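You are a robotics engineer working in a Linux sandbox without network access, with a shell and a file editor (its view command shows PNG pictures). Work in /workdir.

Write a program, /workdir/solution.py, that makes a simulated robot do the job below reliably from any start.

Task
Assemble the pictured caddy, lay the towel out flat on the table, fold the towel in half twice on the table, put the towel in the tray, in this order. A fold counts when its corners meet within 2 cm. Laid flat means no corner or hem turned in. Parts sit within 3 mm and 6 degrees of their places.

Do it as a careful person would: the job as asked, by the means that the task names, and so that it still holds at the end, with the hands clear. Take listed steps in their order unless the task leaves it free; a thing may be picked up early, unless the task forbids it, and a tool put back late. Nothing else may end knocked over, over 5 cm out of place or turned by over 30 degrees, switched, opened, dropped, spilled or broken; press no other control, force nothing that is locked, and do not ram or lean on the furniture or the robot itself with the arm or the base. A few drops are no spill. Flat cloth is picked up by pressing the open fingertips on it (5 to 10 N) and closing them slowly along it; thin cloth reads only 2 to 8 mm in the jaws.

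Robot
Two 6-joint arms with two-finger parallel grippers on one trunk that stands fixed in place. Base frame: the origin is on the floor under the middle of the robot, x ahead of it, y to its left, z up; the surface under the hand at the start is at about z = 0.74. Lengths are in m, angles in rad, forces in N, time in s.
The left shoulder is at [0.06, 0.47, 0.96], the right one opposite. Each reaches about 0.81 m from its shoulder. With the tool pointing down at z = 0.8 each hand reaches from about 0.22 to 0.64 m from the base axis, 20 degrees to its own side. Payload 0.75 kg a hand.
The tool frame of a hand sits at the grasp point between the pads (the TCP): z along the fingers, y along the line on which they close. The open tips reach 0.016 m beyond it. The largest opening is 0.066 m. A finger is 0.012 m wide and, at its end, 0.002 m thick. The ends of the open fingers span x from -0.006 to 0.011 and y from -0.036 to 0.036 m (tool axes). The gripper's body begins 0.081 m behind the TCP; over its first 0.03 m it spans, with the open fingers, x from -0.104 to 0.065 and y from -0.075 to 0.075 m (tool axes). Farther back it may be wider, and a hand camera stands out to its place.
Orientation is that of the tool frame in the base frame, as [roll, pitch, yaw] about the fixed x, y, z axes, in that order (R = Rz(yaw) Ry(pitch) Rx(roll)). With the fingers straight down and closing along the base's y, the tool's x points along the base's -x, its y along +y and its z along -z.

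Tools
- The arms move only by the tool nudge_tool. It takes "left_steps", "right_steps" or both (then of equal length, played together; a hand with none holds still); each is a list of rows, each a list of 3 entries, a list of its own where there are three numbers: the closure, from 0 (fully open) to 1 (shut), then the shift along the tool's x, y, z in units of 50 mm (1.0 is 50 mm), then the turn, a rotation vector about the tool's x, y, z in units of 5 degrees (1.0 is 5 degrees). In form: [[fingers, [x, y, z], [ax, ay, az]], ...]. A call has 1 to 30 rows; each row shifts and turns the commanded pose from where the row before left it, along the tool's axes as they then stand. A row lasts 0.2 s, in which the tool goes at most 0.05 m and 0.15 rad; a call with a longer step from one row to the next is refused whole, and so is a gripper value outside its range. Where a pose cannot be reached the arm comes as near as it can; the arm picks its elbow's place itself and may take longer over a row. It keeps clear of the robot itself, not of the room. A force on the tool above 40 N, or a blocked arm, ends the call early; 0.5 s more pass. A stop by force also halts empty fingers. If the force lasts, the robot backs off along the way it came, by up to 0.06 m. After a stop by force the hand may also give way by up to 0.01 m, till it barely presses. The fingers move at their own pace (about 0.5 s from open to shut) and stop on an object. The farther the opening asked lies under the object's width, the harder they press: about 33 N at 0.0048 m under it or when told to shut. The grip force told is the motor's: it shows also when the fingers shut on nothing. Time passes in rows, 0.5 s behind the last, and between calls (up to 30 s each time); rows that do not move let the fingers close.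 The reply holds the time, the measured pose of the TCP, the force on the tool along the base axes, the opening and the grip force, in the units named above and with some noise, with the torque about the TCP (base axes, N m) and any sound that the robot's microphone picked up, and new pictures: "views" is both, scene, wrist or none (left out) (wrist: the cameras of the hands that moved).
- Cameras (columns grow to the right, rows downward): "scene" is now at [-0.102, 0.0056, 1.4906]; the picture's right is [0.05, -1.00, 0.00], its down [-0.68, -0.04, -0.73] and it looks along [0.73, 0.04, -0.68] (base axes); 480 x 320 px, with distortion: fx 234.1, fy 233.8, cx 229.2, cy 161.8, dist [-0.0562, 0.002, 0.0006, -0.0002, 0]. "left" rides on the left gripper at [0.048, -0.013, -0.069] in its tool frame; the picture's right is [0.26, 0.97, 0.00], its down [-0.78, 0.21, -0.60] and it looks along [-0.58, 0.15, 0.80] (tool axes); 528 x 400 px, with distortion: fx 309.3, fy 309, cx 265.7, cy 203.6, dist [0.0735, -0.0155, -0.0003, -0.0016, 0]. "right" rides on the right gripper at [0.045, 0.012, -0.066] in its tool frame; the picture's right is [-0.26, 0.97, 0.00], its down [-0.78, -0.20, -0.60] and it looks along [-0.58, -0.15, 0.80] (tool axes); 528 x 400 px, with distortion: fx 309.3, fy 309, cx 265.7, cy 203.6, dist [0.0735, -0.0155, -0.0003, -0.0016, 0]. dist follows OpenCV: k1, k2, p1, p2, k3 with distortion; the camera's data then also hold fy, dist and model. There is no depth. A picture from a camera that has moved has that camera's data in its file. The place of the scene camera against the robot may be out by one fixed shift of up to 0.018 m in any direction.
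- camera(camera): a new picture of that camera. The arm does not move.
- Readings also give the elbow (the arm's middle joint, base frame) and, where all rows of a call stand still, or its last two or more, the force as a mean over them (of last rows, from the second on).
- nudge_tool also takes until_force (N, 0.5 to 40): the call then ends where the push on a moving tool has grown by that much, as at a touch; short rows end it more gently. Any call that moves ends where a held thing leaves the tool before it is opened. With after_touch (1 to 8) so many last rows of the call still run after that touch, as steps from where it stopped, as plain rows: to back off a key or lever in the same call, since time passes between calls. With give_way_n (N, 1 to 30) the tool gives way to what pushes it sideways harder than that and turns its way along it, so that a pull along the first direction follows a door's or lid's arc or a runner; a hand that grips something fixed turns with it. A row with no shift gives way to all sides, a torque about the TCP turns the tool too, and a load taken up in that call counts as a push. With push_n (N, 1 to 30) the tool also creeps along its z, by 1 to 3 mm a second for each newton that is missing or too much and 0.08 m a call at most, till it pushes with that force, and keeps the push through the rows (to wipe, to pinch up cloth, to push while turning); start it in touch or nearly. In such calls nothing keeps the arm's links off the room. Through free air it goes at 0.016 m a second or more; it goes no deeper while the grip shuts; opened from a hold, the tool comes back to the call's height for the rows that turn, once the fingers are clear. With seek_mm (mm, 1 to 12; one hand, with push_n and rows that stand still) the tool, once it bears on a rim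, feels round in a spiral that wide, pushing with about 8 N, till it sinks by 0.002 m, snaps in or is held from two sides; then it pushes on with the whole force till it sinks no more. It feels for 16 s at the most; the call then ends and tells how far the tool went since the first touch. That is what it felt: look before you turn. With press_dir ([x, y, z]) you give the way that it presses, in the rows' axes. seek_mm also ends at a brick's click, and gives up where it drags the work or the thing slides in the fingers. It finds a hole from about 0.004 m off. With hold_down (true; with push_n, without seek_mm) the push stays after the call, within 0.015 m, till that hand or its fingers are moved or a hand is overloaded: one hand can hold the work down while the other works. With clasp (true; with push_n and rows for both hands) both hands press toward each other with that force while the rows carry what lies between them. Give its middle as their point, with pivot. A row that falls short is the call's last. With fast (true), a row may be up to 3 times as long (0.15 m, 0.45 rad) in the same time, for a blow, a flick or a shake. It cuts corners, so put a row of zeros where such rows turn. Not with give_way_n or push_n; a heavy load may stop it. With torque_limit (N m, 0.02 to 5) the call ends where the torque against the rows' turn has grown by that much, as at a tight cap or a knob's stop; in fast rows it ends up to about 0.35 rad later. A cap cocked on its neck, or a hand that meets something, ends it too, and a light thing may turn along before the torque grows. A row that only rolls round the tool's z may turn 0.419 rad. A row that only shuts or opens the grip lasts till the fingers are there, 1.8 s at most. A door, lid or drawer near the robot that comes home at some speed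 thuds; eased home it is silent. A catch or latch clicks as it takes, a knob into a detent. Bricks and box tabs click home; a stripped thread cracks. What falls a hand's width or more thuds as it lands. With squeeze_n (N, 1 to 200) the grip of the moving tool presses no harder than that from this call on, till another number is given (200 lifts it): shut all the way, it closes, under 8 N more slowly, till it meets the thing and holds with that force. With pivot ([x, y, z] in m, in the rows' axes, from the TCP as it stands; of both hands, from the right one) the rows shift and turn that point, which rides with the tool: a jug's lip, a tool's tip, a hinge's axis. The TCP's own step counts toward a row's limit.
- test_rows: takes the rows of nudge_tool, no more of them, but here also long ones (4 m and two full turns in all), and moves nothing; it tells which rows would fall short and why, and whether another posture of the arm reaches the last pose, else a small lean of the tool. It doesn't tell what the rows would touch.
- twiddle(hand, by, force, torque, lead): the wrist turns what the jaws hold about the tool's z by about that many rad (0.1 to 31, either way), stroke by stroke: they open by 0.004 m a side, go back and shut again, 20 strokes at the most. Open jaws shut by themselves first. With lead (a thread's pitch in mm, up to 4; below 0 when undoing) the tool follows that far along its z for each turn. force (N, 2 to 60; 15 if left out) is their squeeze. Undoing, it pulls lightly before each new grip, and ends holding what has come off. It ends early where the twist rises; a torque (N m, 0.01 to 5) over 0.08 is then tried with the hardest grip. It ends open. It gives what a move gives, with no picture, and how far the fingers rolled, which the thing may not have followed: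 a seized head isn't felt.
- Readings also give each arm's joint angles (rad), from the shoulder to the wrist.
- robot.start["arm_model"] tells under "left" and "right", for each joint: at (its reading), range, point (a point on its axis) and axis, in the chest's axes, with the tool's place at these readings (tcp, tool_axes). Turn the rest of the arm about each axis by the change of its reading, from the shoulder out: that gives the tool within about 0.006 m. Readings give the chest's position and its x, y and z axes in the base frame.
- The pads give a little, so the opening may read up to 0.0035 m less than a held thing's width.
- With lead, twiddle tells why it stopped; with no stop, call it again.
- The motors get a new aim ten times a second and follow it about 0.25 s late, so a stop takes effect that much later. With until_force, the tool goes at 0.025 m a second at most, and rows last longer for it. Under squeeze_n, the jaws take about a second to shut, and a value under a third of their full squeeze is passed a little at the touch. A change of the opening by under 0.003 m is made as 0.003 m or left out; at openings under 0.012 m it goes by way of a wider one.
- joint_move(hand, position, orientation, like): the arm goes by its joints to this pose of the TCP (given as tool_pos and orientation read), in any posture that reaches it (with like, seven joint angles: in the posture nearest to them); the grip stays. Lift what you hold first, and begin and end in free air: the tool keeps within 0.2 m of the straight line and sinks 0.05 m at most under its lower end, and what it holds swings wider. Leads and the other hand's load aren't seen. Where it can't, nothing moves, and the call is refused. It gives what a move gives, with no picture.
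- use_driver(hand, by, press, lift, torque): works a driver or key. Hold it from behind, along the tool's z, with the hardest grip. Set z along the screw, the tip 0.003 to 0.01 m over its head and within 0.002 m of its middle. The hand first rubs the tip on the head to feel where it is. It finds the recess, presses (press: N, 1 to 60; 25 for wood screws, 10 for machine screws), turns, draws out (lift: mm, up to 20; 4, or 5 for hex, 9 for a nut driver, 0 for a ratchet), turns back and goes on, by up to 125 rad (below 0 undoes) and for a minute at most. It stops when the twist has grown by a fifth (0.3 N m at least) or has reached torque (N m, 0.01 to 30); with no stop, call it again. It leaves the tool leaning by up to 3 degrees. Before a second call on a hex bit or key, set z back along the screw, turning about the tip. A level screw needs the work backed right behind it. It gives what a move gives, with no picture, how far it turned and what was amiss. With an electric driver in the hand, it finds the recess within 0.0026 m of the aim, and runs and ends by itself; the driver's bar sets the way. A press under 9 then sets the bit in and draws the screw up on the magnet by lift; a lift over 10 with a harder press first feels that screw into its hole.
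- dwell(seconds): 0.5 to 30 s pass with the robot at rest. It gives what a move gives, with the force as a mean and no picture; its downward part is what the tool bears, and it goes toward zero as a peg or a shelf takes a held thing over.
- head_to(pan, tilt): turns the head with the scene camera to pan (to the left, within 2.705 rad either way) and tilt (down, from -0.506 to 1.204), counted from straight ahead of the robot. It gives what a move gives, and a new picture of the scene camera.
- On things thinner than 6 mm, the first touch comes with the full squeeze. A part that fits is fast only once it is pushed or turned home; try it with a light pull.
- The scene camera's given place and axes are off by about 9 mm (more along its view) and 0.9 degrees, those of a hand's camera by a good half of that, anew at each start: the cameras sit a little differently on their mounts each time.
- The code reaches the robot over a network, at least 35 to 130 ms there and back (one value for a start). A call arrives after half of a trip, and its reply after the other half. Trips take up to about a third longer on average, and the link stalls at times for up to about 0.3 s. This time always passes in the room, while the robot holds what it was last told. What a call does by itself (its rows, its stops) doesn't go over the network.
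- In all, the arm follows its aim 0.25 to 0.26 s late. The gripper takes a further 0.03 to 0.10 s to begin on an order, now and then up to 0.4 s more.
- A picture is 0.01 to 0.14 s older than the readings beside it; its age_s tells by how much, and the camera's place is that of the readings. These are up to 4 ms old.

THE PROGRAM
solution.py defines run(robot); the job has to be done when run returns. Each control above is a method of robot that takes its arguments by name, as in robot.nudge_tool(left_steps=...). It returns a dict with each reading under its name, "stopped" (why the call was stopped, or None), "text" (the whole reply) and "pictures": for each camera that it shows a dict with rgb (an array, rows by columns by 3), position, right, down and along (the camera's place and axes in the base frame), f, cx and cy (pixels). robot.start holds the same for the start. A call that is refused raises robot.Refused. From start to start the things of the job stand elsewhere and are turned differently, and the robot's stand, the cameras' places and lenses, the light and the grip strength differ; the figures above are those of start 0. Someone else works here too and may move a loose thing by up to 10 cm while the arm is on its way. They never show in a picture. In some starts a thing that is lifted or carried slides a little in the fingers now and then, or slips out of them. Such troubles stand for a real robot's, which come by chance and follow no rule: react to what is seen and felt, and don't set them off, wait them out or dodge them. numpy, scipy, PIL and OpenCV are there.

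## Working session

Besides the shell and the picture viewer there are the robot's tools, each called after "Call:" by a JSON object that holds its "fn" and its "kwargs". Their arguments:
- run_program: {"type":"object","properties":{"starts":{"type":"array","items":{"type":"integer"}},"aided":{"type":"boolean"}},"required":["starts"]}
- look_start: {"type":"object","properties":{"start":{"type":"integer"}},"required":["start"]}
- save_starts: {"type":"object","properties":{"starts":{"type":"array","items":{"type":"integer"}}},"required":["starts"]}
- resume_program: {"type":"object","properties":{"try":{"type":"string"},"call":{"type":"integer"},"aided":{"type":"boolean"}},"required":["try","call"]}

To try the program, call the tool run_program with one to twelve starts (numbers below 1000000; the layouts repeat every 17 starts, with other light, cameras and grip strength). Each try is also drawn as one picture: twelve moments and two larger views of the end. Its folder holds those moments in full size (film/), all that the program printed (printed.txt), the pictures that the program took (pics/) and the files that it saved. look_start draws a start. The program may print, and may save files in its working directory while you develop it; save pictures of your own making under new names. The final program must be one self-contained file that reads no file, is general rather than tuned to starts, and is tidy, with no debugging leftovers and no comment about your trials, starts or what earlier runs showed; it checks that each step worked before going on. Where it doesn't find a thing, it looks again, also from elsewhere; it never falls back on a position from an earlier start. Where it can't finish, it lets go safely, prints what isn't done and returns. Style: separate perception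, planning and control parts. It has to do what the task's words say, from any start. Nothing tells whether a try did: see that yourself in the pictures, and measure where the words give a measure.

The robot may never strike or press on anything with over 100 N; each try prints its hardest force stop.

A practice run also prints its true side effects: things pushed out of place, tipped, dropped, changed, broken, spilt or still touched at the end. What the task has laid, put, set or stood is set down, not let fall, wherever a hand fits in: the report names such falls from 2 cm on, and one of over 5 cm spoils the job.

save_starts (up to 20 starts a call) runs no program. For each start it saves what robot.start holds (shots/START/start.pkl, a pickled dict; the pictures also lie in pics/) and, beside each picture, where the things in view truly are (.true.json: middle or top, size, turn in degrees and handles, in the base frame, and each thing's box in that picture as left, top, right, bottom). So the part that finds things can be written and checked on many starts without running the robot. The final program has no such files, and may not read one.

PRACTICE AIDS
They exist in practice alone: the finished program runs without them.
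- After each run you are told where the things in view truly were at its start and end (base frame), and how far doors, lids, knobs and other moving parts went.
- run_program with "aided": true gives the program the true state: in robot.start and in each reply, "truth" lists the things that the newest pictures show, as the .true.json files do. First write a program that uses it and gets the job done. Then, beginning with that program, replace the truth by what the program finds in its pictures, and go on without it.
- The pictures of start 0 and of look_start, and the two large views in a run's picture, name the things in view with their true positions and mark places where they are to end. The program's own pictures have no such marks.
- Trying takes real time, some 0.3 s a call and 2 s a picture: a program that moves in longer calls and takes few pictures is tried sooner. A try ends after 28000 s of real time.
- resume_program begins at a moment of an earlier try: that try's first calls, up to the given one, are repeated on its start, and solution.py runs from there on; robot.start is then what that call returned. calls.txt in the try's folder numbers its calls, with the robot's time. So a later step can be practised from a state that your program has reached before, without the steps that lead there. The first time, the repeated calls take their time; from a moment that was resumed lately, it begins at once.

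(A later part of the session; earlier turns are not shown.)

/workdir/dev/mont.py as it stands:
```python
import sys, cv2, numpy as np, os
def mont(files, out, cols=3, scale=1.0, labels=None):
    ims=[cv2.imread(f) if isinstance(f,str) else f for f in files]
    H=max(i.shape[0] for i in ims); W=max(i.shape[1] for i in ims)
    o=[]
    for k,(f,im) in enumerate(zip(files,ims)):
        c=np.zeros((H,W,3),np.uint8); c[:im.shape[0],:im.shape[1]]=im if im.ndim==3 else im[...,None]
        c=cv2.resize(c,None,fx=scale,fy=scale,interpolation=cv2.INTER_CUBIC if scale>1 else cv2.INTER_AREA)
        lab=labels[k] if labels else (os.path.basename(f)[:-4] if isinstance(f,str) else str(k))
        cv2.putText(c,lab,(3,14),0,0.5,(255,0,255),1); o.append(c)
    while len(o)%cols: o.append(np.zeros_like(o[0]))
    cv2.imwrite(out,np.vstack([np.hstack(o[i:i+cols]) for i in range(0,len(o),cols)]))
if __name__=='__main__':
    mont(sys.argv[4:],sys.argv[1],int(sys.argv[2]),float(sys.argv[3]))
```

View /workdir/view/a.png

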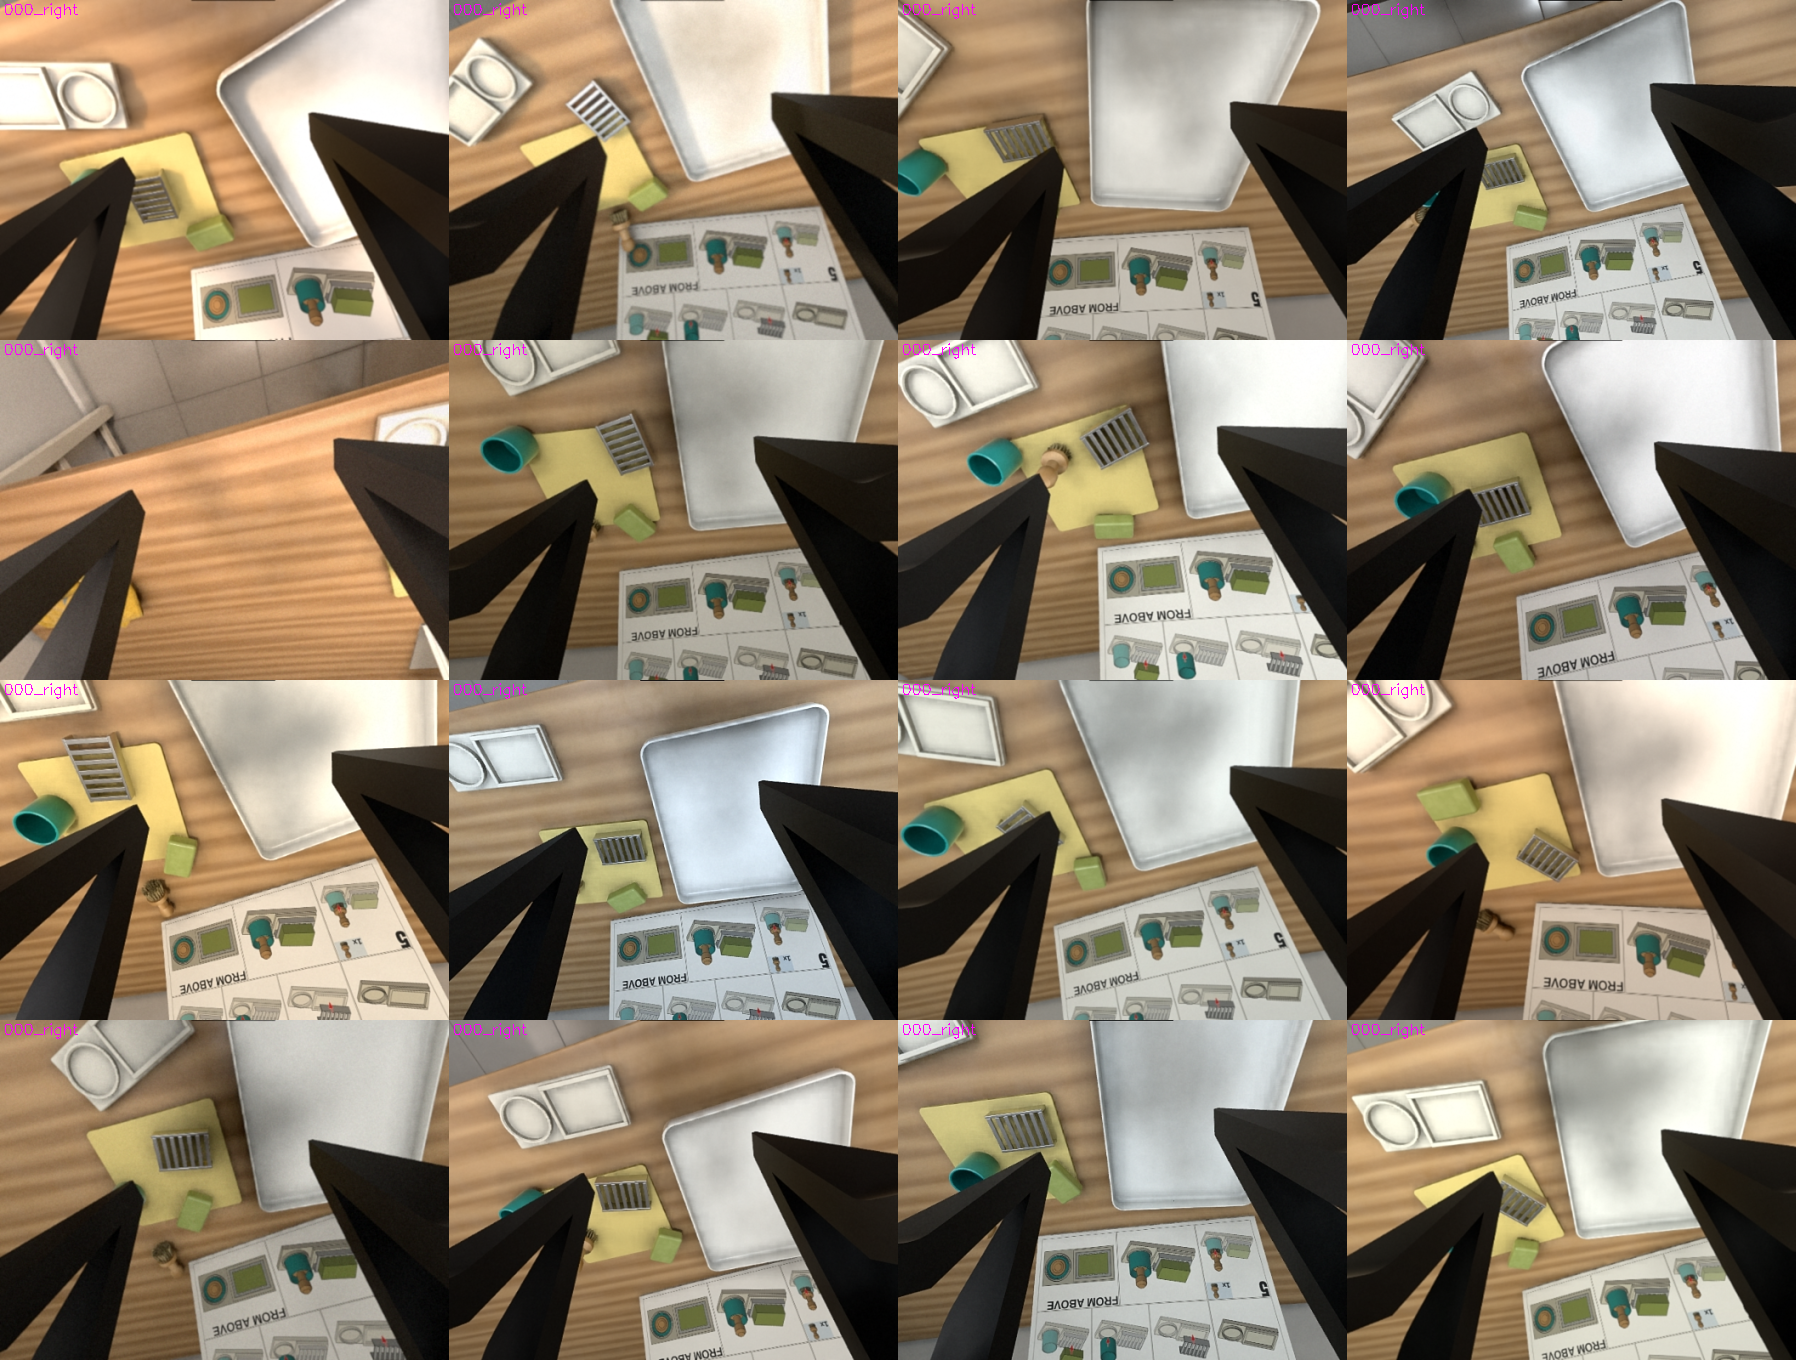

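```bash
cd /workdir; ls; ls dev runs; cat dev/x.py; cat dev/g.py
```

```text
dev
pics
runs
shots
solution.py
start0
view
dev:
__pycache__
a.txt
an1.py
an1c.py
an2.py
an3.py
cal2_007_start0.pkl
cal2_007_start10.pkl
cal2_007_start18.pkl
cal2_007_start8.pkl
cal_003_start0.pkl
cal_004_start5.pkl
col.py
fing.pkl
fing.py
fit0.py
fit1.py
fit2.py
g.py
last.py
mont.py
x.py

runs:
002_start0
003_start0
004_start5
005_start0
006_start0
006_start1
006_start15
006_start4
007_start0
007_start10
007_start18
007_start8
# exploration helpers
import numpy as np, pickle, time
from scipy.spatial.transform import Rotation as Rot
np.set_printoptions(precision=4,suppress=True,linewidth=200)
def rz(a): return Rot.from_euler('z',a).as_matrix()
def ry(a): return Rot.from_euler('y',a).as_matrix()
def rx(a): return Rot.from_euler('x',a).as_matrix()
DOWN=np.diag([-1.,1,-1])
def Rdown(yaw=0, pitch=0, roll=0): return rz(yaw)@ry(pitch)@rx(roll)@DOWN
class Log:
    def __init__(s,robot):
        s.r=robot; s.Refused=robot.Refused; s.start=robot.start; s.log=[('start',{},robot.start)]; s.last=dict(robot.start)
    def __getattr__(s,n):
        def f(**k):
            t=time.time(); r=getattr(s.r,n)(**k); r['wall']=time.time()-t
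            s.log.append((n,k,r)); s.last.update(r); return r
        return f
    def save(s): pickle.dump(s.log,open('log.pkl','wb'))
class H:
    def __init__(s,robot,n):
        s.r=robot; s.n=n; s.g=0.; s.sync()
    def sync(s): s.cp,s.cR=s.p,s.R
    @property
    def p(s): return np.array(s.r.last[s.n+'_tool_pos'])
    @property
    def R(s): return Rot.from_euler('xyz',s.r.last[s.n+'_orientation']).as_matrix()
    @property
    def F(s): return np.array(s.r.last[s.n+'_ft_force'])
    @property
    def w(s): return s.r.last[s.n+'_grip_width']
    def jm(s,p,R,**k):
        try:
            r=s.r.joint_move(hand=s.n,position=[float(v) for v in p],orientation=list(Rot.from_matrix(R).as_euler('xyz')),**k)
            s.cp,s.cR=np.array(p,float),R; return r
        except s.r.Refused as e: print('refused',p,e)
    def rows(s,p,R=None,n=None,step=.04,g=None,rstep=.12):
        R=s.cR if R is None else R; p=np.array(p,float)
        rv=Rot.from_matrix(s.cR.T@R).as_rotvec()
        if n is None: n=max(1,int(np.ceil(max(np.linalg.norm(p-s.cp)/step,np.linalg.norm(rv)/rstep))))
        if g is not None: s.g=g
        out=[]; d=(p-s.cp)/n
        for i in range(n):
            out.append([float(s.g),list(s.cR.T@d/.05),list(rv/n/np.radians(5))])
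            s.cR=s.cR@Rot.from_rotvec(rv/n).as_matrix()
        s.cp=p; return out
    def do(s,rows,**k):
        for i in range(0,len(rows),30):
            r=s.r.nudge_tool(**{s.n+'_steps':rows[i:i+30]},**k)
            if r['stopped']: s.sync(); break
        return r
    def go(s,p,R=None,n=None,step=.04,g=None,**k): return s.do(s.rows(p,R,n,step,g),**k)
    def settle(s,p,R,n=2):
        for i in range(n): s.go(s.cp+(p-s.p),R@s.R.T@s.cR)
    def grip(s,g,n=1,**k):
        s.g=g; return s.do([[float(g),[0,0,0],[0,0,0]]]*n,**k)
    def pic(s): return s.r.camera(camera=s.n)
    def err(s): return f"e={(s.p-s.cp)*1000} r={np.degrees(Rot.from_matrix(s.R@s.cR.T).as_rotvec())} F={s.F}"
def towel(robot):
    for t in robot.last['truth']:
        if t['name']=='towel': return t
def corners(robot,show=True):
    robot.camera(camera='scene'); t=towel(robot); c=np.array(t['own_corners'])
    if show: print('corners',c.tolist(),'open',t['lies_open'],'top',t['top_z'],'sides',np.linalg.norm(c-np.roll(c,-1,0),axis=1))
    return c
def pinch(h,xy,R,op=.03,z=.74,push=6,n=6):
    g=1-op/.066
    d=R[:,2]; p=np.array([xy[0],xy[1],z])-d*.016
    h.go(p+[0,0,.08],R,g=g); h.go(p+[0,0,.02]); h.settle(p+[0,0,.015],R,1)
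    h.go(h.cp+[0,0,-.04],n=10,until_force=4); print(' touch',h.p,h.F)
    h.do([[float(v),[0,0,0],[0,0,0]] for v in list(np.linspace(g,1,n))+[1,1]],push_n=push,press_dir=list(h.cR.T@[0,0,-1])); h.g=1.; print(' closed',h.p,h.F,h.w,h.r.last[h.n+'_gripper_force'])
    h.sync()
SH={'left':np.array([.06,.47,.96]),'right':np.array([.06,-.47,.96])}
def ik(n,p,R,dmax=.598):
    d=np.array(p)-.1997*R[:,2]-SH[n]; D=np.linalg.norm(d); L1,L2=.3059,.3
    if D>dmax or D<.12: return None
    q0=np.arctan2(d[1],d[0]); ph=np.arctan2(np.hypot(d[0],d[1]),d[2])
    q1=ph-np.arccos((L1*L1+D*D-L2*L2)/(2*L1*D))-.1974; t2=ph+np.arccos((L2*L2+D*D-L1*L1)/(2*L2*D))
    M=(rz(q0)@ry(t2)).T@R
    q=np.array([q0,q1,t2-q1,np.arctan2(M[1,2],M[0,2]),np.arccos(np.clip(M[2,2],-1,1)),np.arctan2(M[2,1],-M[2,0])])
    if q[4]>2.15 or q[4]<.1 or abs(q[3])>2.9 or abs(q[5])>2.95 or q[1]>1.2 or q[2]>3.05: return None
    return q
def lean(n,p,yaw,lo=0,dmax=.585):
    for dm in (dmax,.598):
      for a in np.arange(lo,1.7,.05):
        R=Rdown(yaw,-a)
        if ik(n,p,R,dm) is not None: return R
    print('NO REACH',n,p,yaw); return Rdown(yaw,-.9)
def radial(n,p): d=np.array(p)-SH[n]; return np.arctan2(d[1],d[0])
def both(l,r,way,step=.04,**k):
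    # way: list of (pl,Rl,pr,Rr)
    A=[];B=[]
    for pl,Rl,pr,Rr in way:
        n=max(1,int(np.ceil(max(np.linalg.norm(pl-l.cp)/step,np.linalg.norm(pr-r.cp)/step,Rot.from_matrix(l.cR.T@Rl).magnitude()/.14,Rot.from_matrix(r.cR.T@Rr).magnitude()/.14))))
        A+=l.rows(pl,Rl,n); B+=r.rows(pr,Rr,n)
    for i in range(0,len(A),30):
        o=l.r.nudge_tool(left_steps=A[i:i+30],right_steps=B[i:i+30],**k)
        if o['stopped']: print('  stopped',o['stopped']); l.sync(); r.sync(); break
def path(h,pts,yaw,lo=0,step=.04,**k):
    rows=[]
    for p in pts: p=np.array(p,float); rows+=h.rows(p,lean(h.n,p,yaw,lo),step=step,rstep=.14)
    return h.do(rows,**k)
def pinch2(h,xy,R,op=.025,z=.74,push=6,n=3):
    g=1-op/.066
    d=R[:,2]; p=np.array([xy[0],xy[1],z])-d*.016
    h.do(h.rows(p+[0,0,.07],R,g=g)+h.rows(p+[0,0,.025])); e=p-h.p; e[2]=0
    h.go(h.cp+e+[0,0,-.01])
    h.go(h.cp+[0,0,-.03],n=6,until_force=4); print(' touch',h.p-p,h.F)
    t=h.r.last['t']
    h.do([[float(v),[0,0,0],[0,0,0]] for v in list(np.linspace(g,1,n+1))[1:]],push_n=push,press_dir=list(h.cR.T@[0,0,-1])); h.g=1.; print(' closed',h.p-p,h.F,h.w,h.r.last[h.n+'_gripper_force'],h.r.last['t']-t)
    h.sync()
import numpy as np, cv2, pickle, json
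from scipy.spatial.transform import Rotation as Rot
from x import rz,ry,rx
from mont import mont
class Cam:
    def __init__(s,d):
        s.p=np.array(d['position'],float); R=np.array([d['right'],d['down'],d['along']],float).T
        u,_,v=np.linalg.svd(R); s.R=u@v; s.d=d; s.rgb=d.get('rgb')
        s.K=np.array([[d['f'],0,d['cx']],[0,d['fy'],d['cy']],[0,0,1]]); s.dist=np.array(d['dist'],float)
    def proj(s,P):
        c=(np.asarray(P,float).reshape(-1,3)-s.p)@s.R
        x=c[:,0]/np.maximum(c[:,2],1e-3); y=c[:,1]/np.maximum(c[:,2],1e-3); r=x*x+y*y; k1,k2,p1,p2,k3=s.dist
        rr=np.minimum(r,2.5); f=1+k1*rr+k2*rr*rr
        return np.c_[(x*f+2*p1*x*y+p2*(r+2*x*x))*s.K[0,0]+s.K[0,2],(y*f+p1*(r+2*y*y)+2*p2*x*y)*s.K[1,1]+s.K[1,2]]
    def rays(s,uv):
        n=cv2.undistortPoints(np.asarray(uv,float).reshape(-1,1,2),s.K,s.dist).reshape(-1,2)
        return np.c_[n,np.ones(len(n))]@s.R.T
    def onz(s,uv,z):
        r=s.rays(uv); return s.p+r*((z-s.p[2])/r[:,2])[:,None]
def pics(run,name=None):
    L=pickle.load(open(f'/workdir/runs/{run}/log.pkl','rb')); st={}; out=[]
    for n,k,r in L:
        st={**st,**r}
        for c,d in r.get('pictures',{}).items():
            if name in (None,c): cam=Cam(d); cam.st=st; cam.name=c; out.append(cam)
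    return out
def boxedges(c,size,yaw):
    s=np.array(size)/2; V=np.array([[x,y,z] for x in(-1,1) for y in(-1,1) for z in(-1,1)])*s@rz(yaw).T+c
    return [np.linspace(V[i],V[j],8) for i in range(8) for j in range(i) if (i^j) in (1,2,4)]
def draw(im,cam,lines,col=(0,0,255),sc=1):
    for l in lines:
        if (((l-cam.p)@cam.R)[:,2]<.02).any(): continue
        cv2.polylines(im,[np.round(((cam.proj(l)+.5)*sc-.5)*16).astype(np.int32)],False,col,1,cv2.LINE_AA,4)
def bgr(c,sc=1): return cv2.resize(np.ascontiguousarray(c.rgb[...,::-1]),None,fx=sc,fy=sc,interpolation=cv2.INTER_CUBIC)
```

```bash
cd /workdir/dev; cat fit0.py; cat fit2.py; cat an2.py; cat an1c.py
```

```text
from g import *
from scipy.optimize import least_squares
from scipy.ndimage import map_coordinates
def seg(a,b,n):
    a=np.array(a,float);b=np.array(b,float);t=(np.arange(n)+1)/(n+1)
    return a+t[:,None]*(b-a),np.tile((b-a)/np.linalg.norm(b-a),(n,1))
def rect(x0,x1,y0,y1,z,nx,ny,m=0):
    return [seg([x0+m,y0,z],[x1-m,y0,z],nx),seg([x0+m,y1,z],[x1-m,y1,z],nx),seg([x0,y0+m,z],[x0,y1-m,z],ny),seg([x1,y0+m,z],[x1,y1-m,z],ny)]
def circ(cx,r,z,n):
    a=np.arange(n)*2*np.pi/n
    return [(np.c_[cx+r*np.cos(a),r*np.sin(a),np.full(n,z)],np.c_[-np.sin(a),np.cos(a),0*a])]
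def cat(L): return np.vstack([l[0] for l in L]),np.vstack([l[1] for l in L])
def inbox(P,x0,x1,y,z0,z1): return (P[...,0]>x0)&(P[...,0]<x1)&(abs(P[...,1])<y)&(P[...,2]>z0)&(P[...,2]<z1)
def caddy(s):
    L,W,hp,fx0,fx1,fy,t,cx,ro,ri,h=s
    E=cat(rect(-L,L,-W,W,0,16,8,.003)+rect(-L,L,-W,W,hp,16,8,.003)+rect(fx0,fx1,-fy,fy,h,10,8)+rect(fx0+t,fx1-t,-fy+t,fy-t,h,10,8)+circ(cx,ro,h,24)+circ(cx,ri,h,24))
    def ins(P):
        r=np.hypot(P[...,0]-cx,P[...,1])
        return inbox(P,-L,L,W,0,hp)|(inbox(P,fx0,fx1,fy,0,h)&~inbox(P,fx0+t,fx1-t,fy-t,0,1))|((r<ro)&(r>ri)&(P[...,2]<h))
    return E,ins
def box(a,b,h,m=.004,n=8): return cat(rect(-a,a,-b,b,0,n,n,m)+rect(-a,a,-b,b,h,n,n,m)),lambda P:inbox(P,-a,a,b,0,h)
def cup(): return cat(circ(0,.026,.05,24)+circ(0,.026,0,24)),lambda P:(np.hypot(P[...,0],P[...,1])<.026)&(P[...,2]<.05)
def grid(): return cat(rect(-.04,.04,-.028,.028,.02,10,8)),lambda P:inbox(P,-.04,.04,.028,0,.02)
def feat(rgb):
    f=cv2.cvtColor(rgb.astype(np.float32)/255,cv2.COLOR_RGB2Lab)*np.array([1,1.5,1.5],np.float32)
    return cv2.GaussianBlur(f,(0,0),.8)
def search(F,uv,nrm,rng):
    s=np.arange(-rng-1,rng+1.01,.5); tg=np.c_[-nrm[:,1],nrm[:,0]]
    pr=0
    for k in (-2,0,2):
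        q=(uv+k*tg)[:,None]+s[None,:,None]*nrm[:,None]
        pr=pr+cv2.remap(F,q[...,0].astype(np.float32),q[...,1].astype(np.float32),cv2.INTER_LINEAR,borderMode=cv2.BORDER_REPLICATE)/3
    gm=np.linalg.norm(pr[:,2:]-pr[:,:-2],axis=2); s=s[1:-1]
    pk=(gm[:,1:-1]>gm[:,:-2])&(gm[:,1:-1]>=gm[:,2:])
    sc=np.where(pk,np.sqrt(gm[:,1:-1])*np.exp(-.5*(s[1:-1]/rng*1.3)**2),0); i=sc.argmax(1)+1; k=np.arange(len(uv))
    a,b,c=gm[k,i-1],gm[k,i],gm[k,i+1]
    return s[i]+.25*(a-c)/np.minimum(a-2*b+c,-1e-6),np.where(sc.max(1)>0,b,0)
def moved(c0,x):
    c=Cam(c0.d); c.R=c0.R@Rot.from_rotvec(x[:3]).as_matrix(); c.p=c0.p+c0.R@x[3:6]; return c
def world(objs):
    P=[];T=[]
    for (E,ins),p,yaw in objs: P.append(E[0]@rz(yaw).T+p); T.append(E[1]@rz(yaw).T)
    return np.vstack(P),np.vstack(T)
def visible(objs,P,c,mask):
    d=c.p-P; d/=np.linalg.norm(d,axis=1)[:,None]
    Q=P[:,None]+d[:,None]*np.arange(.001,.07,.0015)[None,:,None]; ok=((P-c.p)@c.R)[:,2]>.04
    for (E,ins),p,yaw in objs: ok&=~ins((Q-p)@rz(yaw)).any(1)
    uv=c.proj(P); ok&=(uv[:,0]>6)&(uv[:,0]<521)&(uv[:,1]>6)&(uv[:,1]<393)
    i=np.clip(uv.round().astype(int),0,[527,399]); return ok&(mask[i[:,1],i[:,0]]==0)
def corr(objs,c,F,mask,rng):
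    P,T=world(objs); idx=np.flatnonzero(visible(objs,P,c,mask)); uv=c.proj(P[idx]); t=c.proj(P[idx]+T[idx]*1e-3)-uv
    t/=np.linalg.norm(t,axis=1)[:,None]; n=np.c_[-t[:,1],t[:,0]]
    s,g=search(F,uv,n,rng); k=g>1.5
    return idx[k],(uv+s[:,None]*n)[k],n[k],np.minimum(g[k]/6,1)
def fitcam(objs,c0,F,mask,x,rngs):
    P,T=world(objs)
    for rng in rngs:
        idx,q,n,w=corr(objs,moved(c0,x),F,mask,rng)
        f=lambda x:np.r_[w*((moved(c0,x).proj(P[idx])-q)*n).sum(1),x[:3]/.05,x[3:]/.01]
        r=least_squares(f,x,loss='cauchy',f_scale=max(rng/5,.5),x_scale=[.01]*3+[.002]*3); x=r.x
    return x,(np.abs(r.fun[:-6]/w)<1).mean(),(idx,q,n,w)
if __name__=='__main__':
  import sys
  shape=np.array([.082,.038,.013,-.081,.013,.035,.004,.048,.031,.0275,.022]); out={}
  for run in ('003_start0','004_start5'):
    Pc=pics(run,'right'); T={t['name']:t for c in Pc for t in c.st['truth']}
    mask=cv2.dilate((np.percentile([c.rgb.max(2) for c in Pc],80,axis=0)<75).astype(np.uint8),np.ones((11,11)))
    def pose(n): t=T[n]; return np.r_[t['centre'][:2],t['foot_top_z'][0]],np.radians(t['yaw'])
    objs=[(caddy(shape),*pose('sink caddy')),(box(.095,.09,.008,.015,12),*pose('yellow soap board')),(cup(),*pose('brush cup')),(grid(),*pose('soap grid')),(box(.0335,.0215,.0235),*pose('olive soap')),
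      ((cat(rect(-.12,.12,-.155,.155,.028,12,12,.04)),lambda P:inbox(P,-.11,.11,.145,0,.027)),*pose('tray'))]
    tb=T['table']['top']; objs.append(((cat([seg([-.39,-.5,0],[-.39,.5,0],60)]),lambda P:P[...,2]<-1),np.array(tb),0))
    res=[]; ims=[]; x=np.zeros(6)
    for c in Pc[:29]:
        F=feat(c.rgb); best=None
        for x0 in [np.zeros(6),x]+[np.r_[a,b,0,0,0,-.005] for a in(-.04,.04) for b in (-.04,.04)]:
            try: o=fitcam(objs,c,F,mask,x0,[16,12,8,5,3,3])
            except Exception as e: continue
            sc=o[1]*len(o[2][0])
            if best is None or sc>best[0]: best=(sc,o)
        x,inl,cr=best[1]; res.append((c,x,inl,cr))
        print(np.degrees(x[:3]).round(2),(x[3:]*1000).round(1),round(inl,2),len(cr[0]),np.round(c.st['right_joint angles'],2))
        im=bgr(c); cm=moved(c,x); P,_=world(objs)
        for u in cm.proj(P[visible(objs,P,cm,mask)]): cv2.circle(im,tuple(np.round(u*16).astype(int)),14,(0,0,255),-1,cv2.LINE_AA,4)
        ims.append(im)
    mont(ims[1:13],f'../view/{run}.png',4,.9)
    pickle.dump(([(c,x,inl,cr) for c,x,inl,cr in res],T,mask),open(f'cal_{run}.pkl','wb'))
from fit0 import *
import fing, sys
from an1c import chain
np.set_printoptions(precision=1,suppress=True,linewidth=200)
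shape=np.array([.082,.038,.012,-.082,.012,.035,.005,.048,.031,.0275,.022])
def prism(x0,x1,y,z0,z1): return np.array([[x,s*y,z] for x in(x0,x1) for s in(1,-1) for z in(z0,z1)])
def cyl(cx,r,z0,z1): return np.vstack([circ(cx,r,z,32)[0][0] for z in (z0,z1)])
HULL={'sink caddy':[prism(-.082,.082,.038,0,.012),prism(-.082,.012,.035,0,.022),cyl(.048,.031,0,.022)],'yellow soap board':[prism(-.095,.095,.09,0,.008)],'brush cup':[cyl(0,.026,0,.05)],'olive soap':[prism(-.0335,.0335,.0215,0,.0235)],'soap grid':[prism(-.04,.04,.028,0,.02)]}
MOD={'sink caddy':caddy(shape),'yellow soap board':box(.095,.09,.008,.015,14),'brush cup':cup(),'olive soap':box(.0335,.0215,.0235),'soap grid':grid()}
def feats(rgb):
    f=np.log(cv2.GaussianBlur(rgb.astype(np.float32),(0,0),.9)+12)
    ch=np.dstack([f[...,0]-f[...,1],f[...,1]-f[...,2]])*60
    return np.dstack([ch,f.mean(2)*3]),np.dstack([ch,f.mean(2)*30])
def corr2(objs,names,c,Fs,mask,rng,inner):
    P,T=world(objs); ok=visible(objs,P,c,mask); idx=np.flatnonzero(ok); uv=c.proj(P[idx]); t=c.proj(P[idx]+T[idx]*1e-3)-uv
    t/=np.linalg.norm(t,axis=1)[:,None]; n=np.c_[-t[:,1],t[:,0]]
    lab=np.zeros((400,528),np.uint8)
    for k,((m,p,yaw),nm) in sorted(enumerate(zip(objs,names)),key=lambda e:0 if 'board' in e[1][1] else 1):
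        for h in HULL[nm]:
            W=h@rz(yaw).T+p
            if (((W-c.p)@c.R)[:,2]>.02).all(): cv2.fillConvexPoly(lab,cv2.convexHull(np.clip(c.proj(W),-3000,3000).round().astype(np.int32)),k+1)
    def at(q): i=np.clip(q.round().astype(int),0,[527,399]); return lab[i[:,1],i[:,0]]
    sil=at(uv+2*n)!=at(uv-2*n)
    s,g=search(Fs[0],uv,n,rng); s2,g2=search(Fs[1],uv,n,rng)
    s=np.where(sil,s,s2); g=np.where(sil,g,g2*inner*.5); k=g>1.
    return idx[k],(uv+s[:,None]*n)[k],n[k],np.minimum(g[k]/5,1)
def fitcam2(objs,names,c0,Fs,mask,x,rngs):
    P,T=world(objs)
    for rng in rngs:
        idx,q,n,w=corr2(objs,names,moved(c0,x),Fs,mask,rng,rng<=3)
        f=lambda x:np.r_[w*((moved(c0,x).proj(P[idx])-q)*n).sum(1),x[:3]/.05,x[3:]/.01]
        r=least_squares(f,x,loss='cauchy',f_scale=max(rng/5,.5),x_scale=[.01]*3+[.002]*3); x=r.x
    return x,(w*(np.abs(r.fun[:-6]/w)<1)).sum(),(idx,q,n,w)
if __name__=='__main__':
    run=sys.argv[1]; j={'007_start0':1,'007_start8':3,'007_start10':5,'007_start18':7}[run]; g,X=pickle.load(open('fing.pkl','rb'))
    Pc=pics(run,'right'); T={t['name']:t for c in Pc for t in c.st['truth']}; Pc=Pc[14:]
    if run=='007_start0': Pc+=pics('003_start0','right')[1:25]
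    mask=cv2.dilate((np.percentile([c.rgb.max(2) for c in Pc],80,axis=0)<75).astype(np.uint8),np.ones((11,11)))
    names=[n for n in HULL if T[n]['tilt']<2]
    objs=[(MOD[n],np.r_[T[n]['centre'][:2],T[n]['foot_top_z'][0]],np.radians(T[n]['yaw'])) for n in names]
    out=[];ims=[]
    for c in Pc:
        R=Rot.from_euler('xyz',c.st['right_orientation']).as_matrix()
        Fs=feats(c.rgb); best=None; t0=c.R.T@R@(X[j,3:]+[.004,0,0])
        for x0 in [np.r_[a,b,0,t0] for a,b in((0,0),(.05,0),(-.05,0),(0,.05),(0,-.05))]:
            try: o=fitcam2(objs,names,c,Fs,mask,x0,[20,14,9,5,3,2])
            except Exception as e: continue
            if best is None or o[1]>best[1]: best=o
        if best is None: continue
        out.append((c,*best))
    pickle.dump((out,names,[(o[1],o[2]) for o in objs],mask),open(f'cal2_{run}.pkl','wb'))
    print(run,[int(o[2]) for o in out])
from fit2 import *
run=sys.argv[1]; out,names,poses,mask=pickle.load(open(f'cal2_{run}.pkl','rb'))
out=[o for o in out if o[2]>60]
pre=[]
for c,x,sc,cr in out:
    R=Rot.from_euler('xyz',c.st['right_orientation']).as_matrix(); p=np.array(c.st['right_tool_pos']); q=np.array(c.st['right_joint angles'])[[0,1,3,4,5,6]]
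    ax,pts,pp,RR=chain(q); 
    com=[(pts[2]+pts[1])/2,(pts[2]+pts[3])/2,pts[3]+RR[:,2]*.08]; ms=[.8,.9,.8]
    tau=np.array([sum(m*np.cross(cm-pts[i],[0,0,-9.8])@ax[i] for m,cm,first in zip(ms,com,(1,3,5)) if i<=first) for i in range(6)])
    pre.append((R,p,q,ax,np.cross(ax,pp-pts),tau))
def camof(k,v,mode):
    c=out[k][0]; R,p,q,ax,Jv,tau=pre[k]; u=v[6:]
    dq=u[:6].copy()
    if 'sag' in mode: dq=dq+u[6:12]*tau
    if 'lash' in mode: dq=dq+u[12:18]*np.tanh(tau/.05)
    if 'gain' in mode: dq=dq+u[18:24]*q
    w=ax.T@dq; t=Jv.T@dq
    if 'base' in mode: w=w+u[24:27]; t=t+u[27:30]+np.cross(u[24:27],p-[.06,-.47,.96])
    R2=Rot.from_rotvec(w).as_matrix()@R
    m=Cam(c.d); m.p=p+t+R2@(R.T@(c.p-p)+v[3:6]); m.R=R2@Rot.from_rotvec(v[:3]).as_matrix()@R.T@c.R; return m
n=len(names)
for mode in sys.argv[2:]:
    def f(v):
        d=v[36:].reshape(n,3); P,_=world([(MOD[nm],p+np.r_[e[:2],0],y+e[2]) for nm,(p,y),e in zip(names,poses,d)])
        return np.concatenate([w*((camof(k,v,mode).proj(P[i])-q)*nn).sum(1) for k,(c,x,sc,(i,q,nn,w)) in enumerate(out)]+[v[:3]/.005,v[3:6]/.02,v[6:36]/.05,(d/[.0003,.0003,.004]).ravel()])
    from scipy.optimize._numdiff import approx_derivative
    v=np.zeros(36+3*n); K=len(v)
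    for s in (10,5,3,1.5,1,1,1,1):
        r=f(v); J=approx_derivative(f,v,method='2-point',abs_step=1e-6); W=1/(1+(r/s)**2); W[-K:]=9
        v=v-np.linalg.solve(J.T@(J*W[:,None]),J.T@(W*r))
    r=f(v)[:-K]; print(run,mode,'med',np.median(abs(r)).round(2),'cam',np.degrees(v[:3]),v[3:6]*1000,'off',np.degrees(v[6:12]),*[(nm,np.degrees(v[12+6*i:18+6*i])) for i,nm in enumerate(['sag','lash','gain']) if nm in mode],*([np.degrees(v[30:33]),v[33:36]*1000] if 'base' in mode else []))
    k=0;o=[]
    for c,x,sc,cr in out: o.append(np.median(abs(r[k:k+len(cr[0])]))); k+=len(cr[0])
    print('   ',np.array(o))
from g import *
def chain(q):
    R=np.eye(3);p=np.array([.06,-.47,.96]);ax=[];pts=[]
    for i,(a,l) in enumerate(zip('zyyzyz',[[0,0,0],[.06,0,.3],[0,0,.3],[0,0,0],[0,0,0],[0,0,.1997]])):
        ax.append(R[:,'xyz'.index(a)]);pts.append(p); R=R@Rot.from_euler(a,q[i]).as_matrix(); p=p+R@l
    return np.array(ax),np.array(pts),p,R
```

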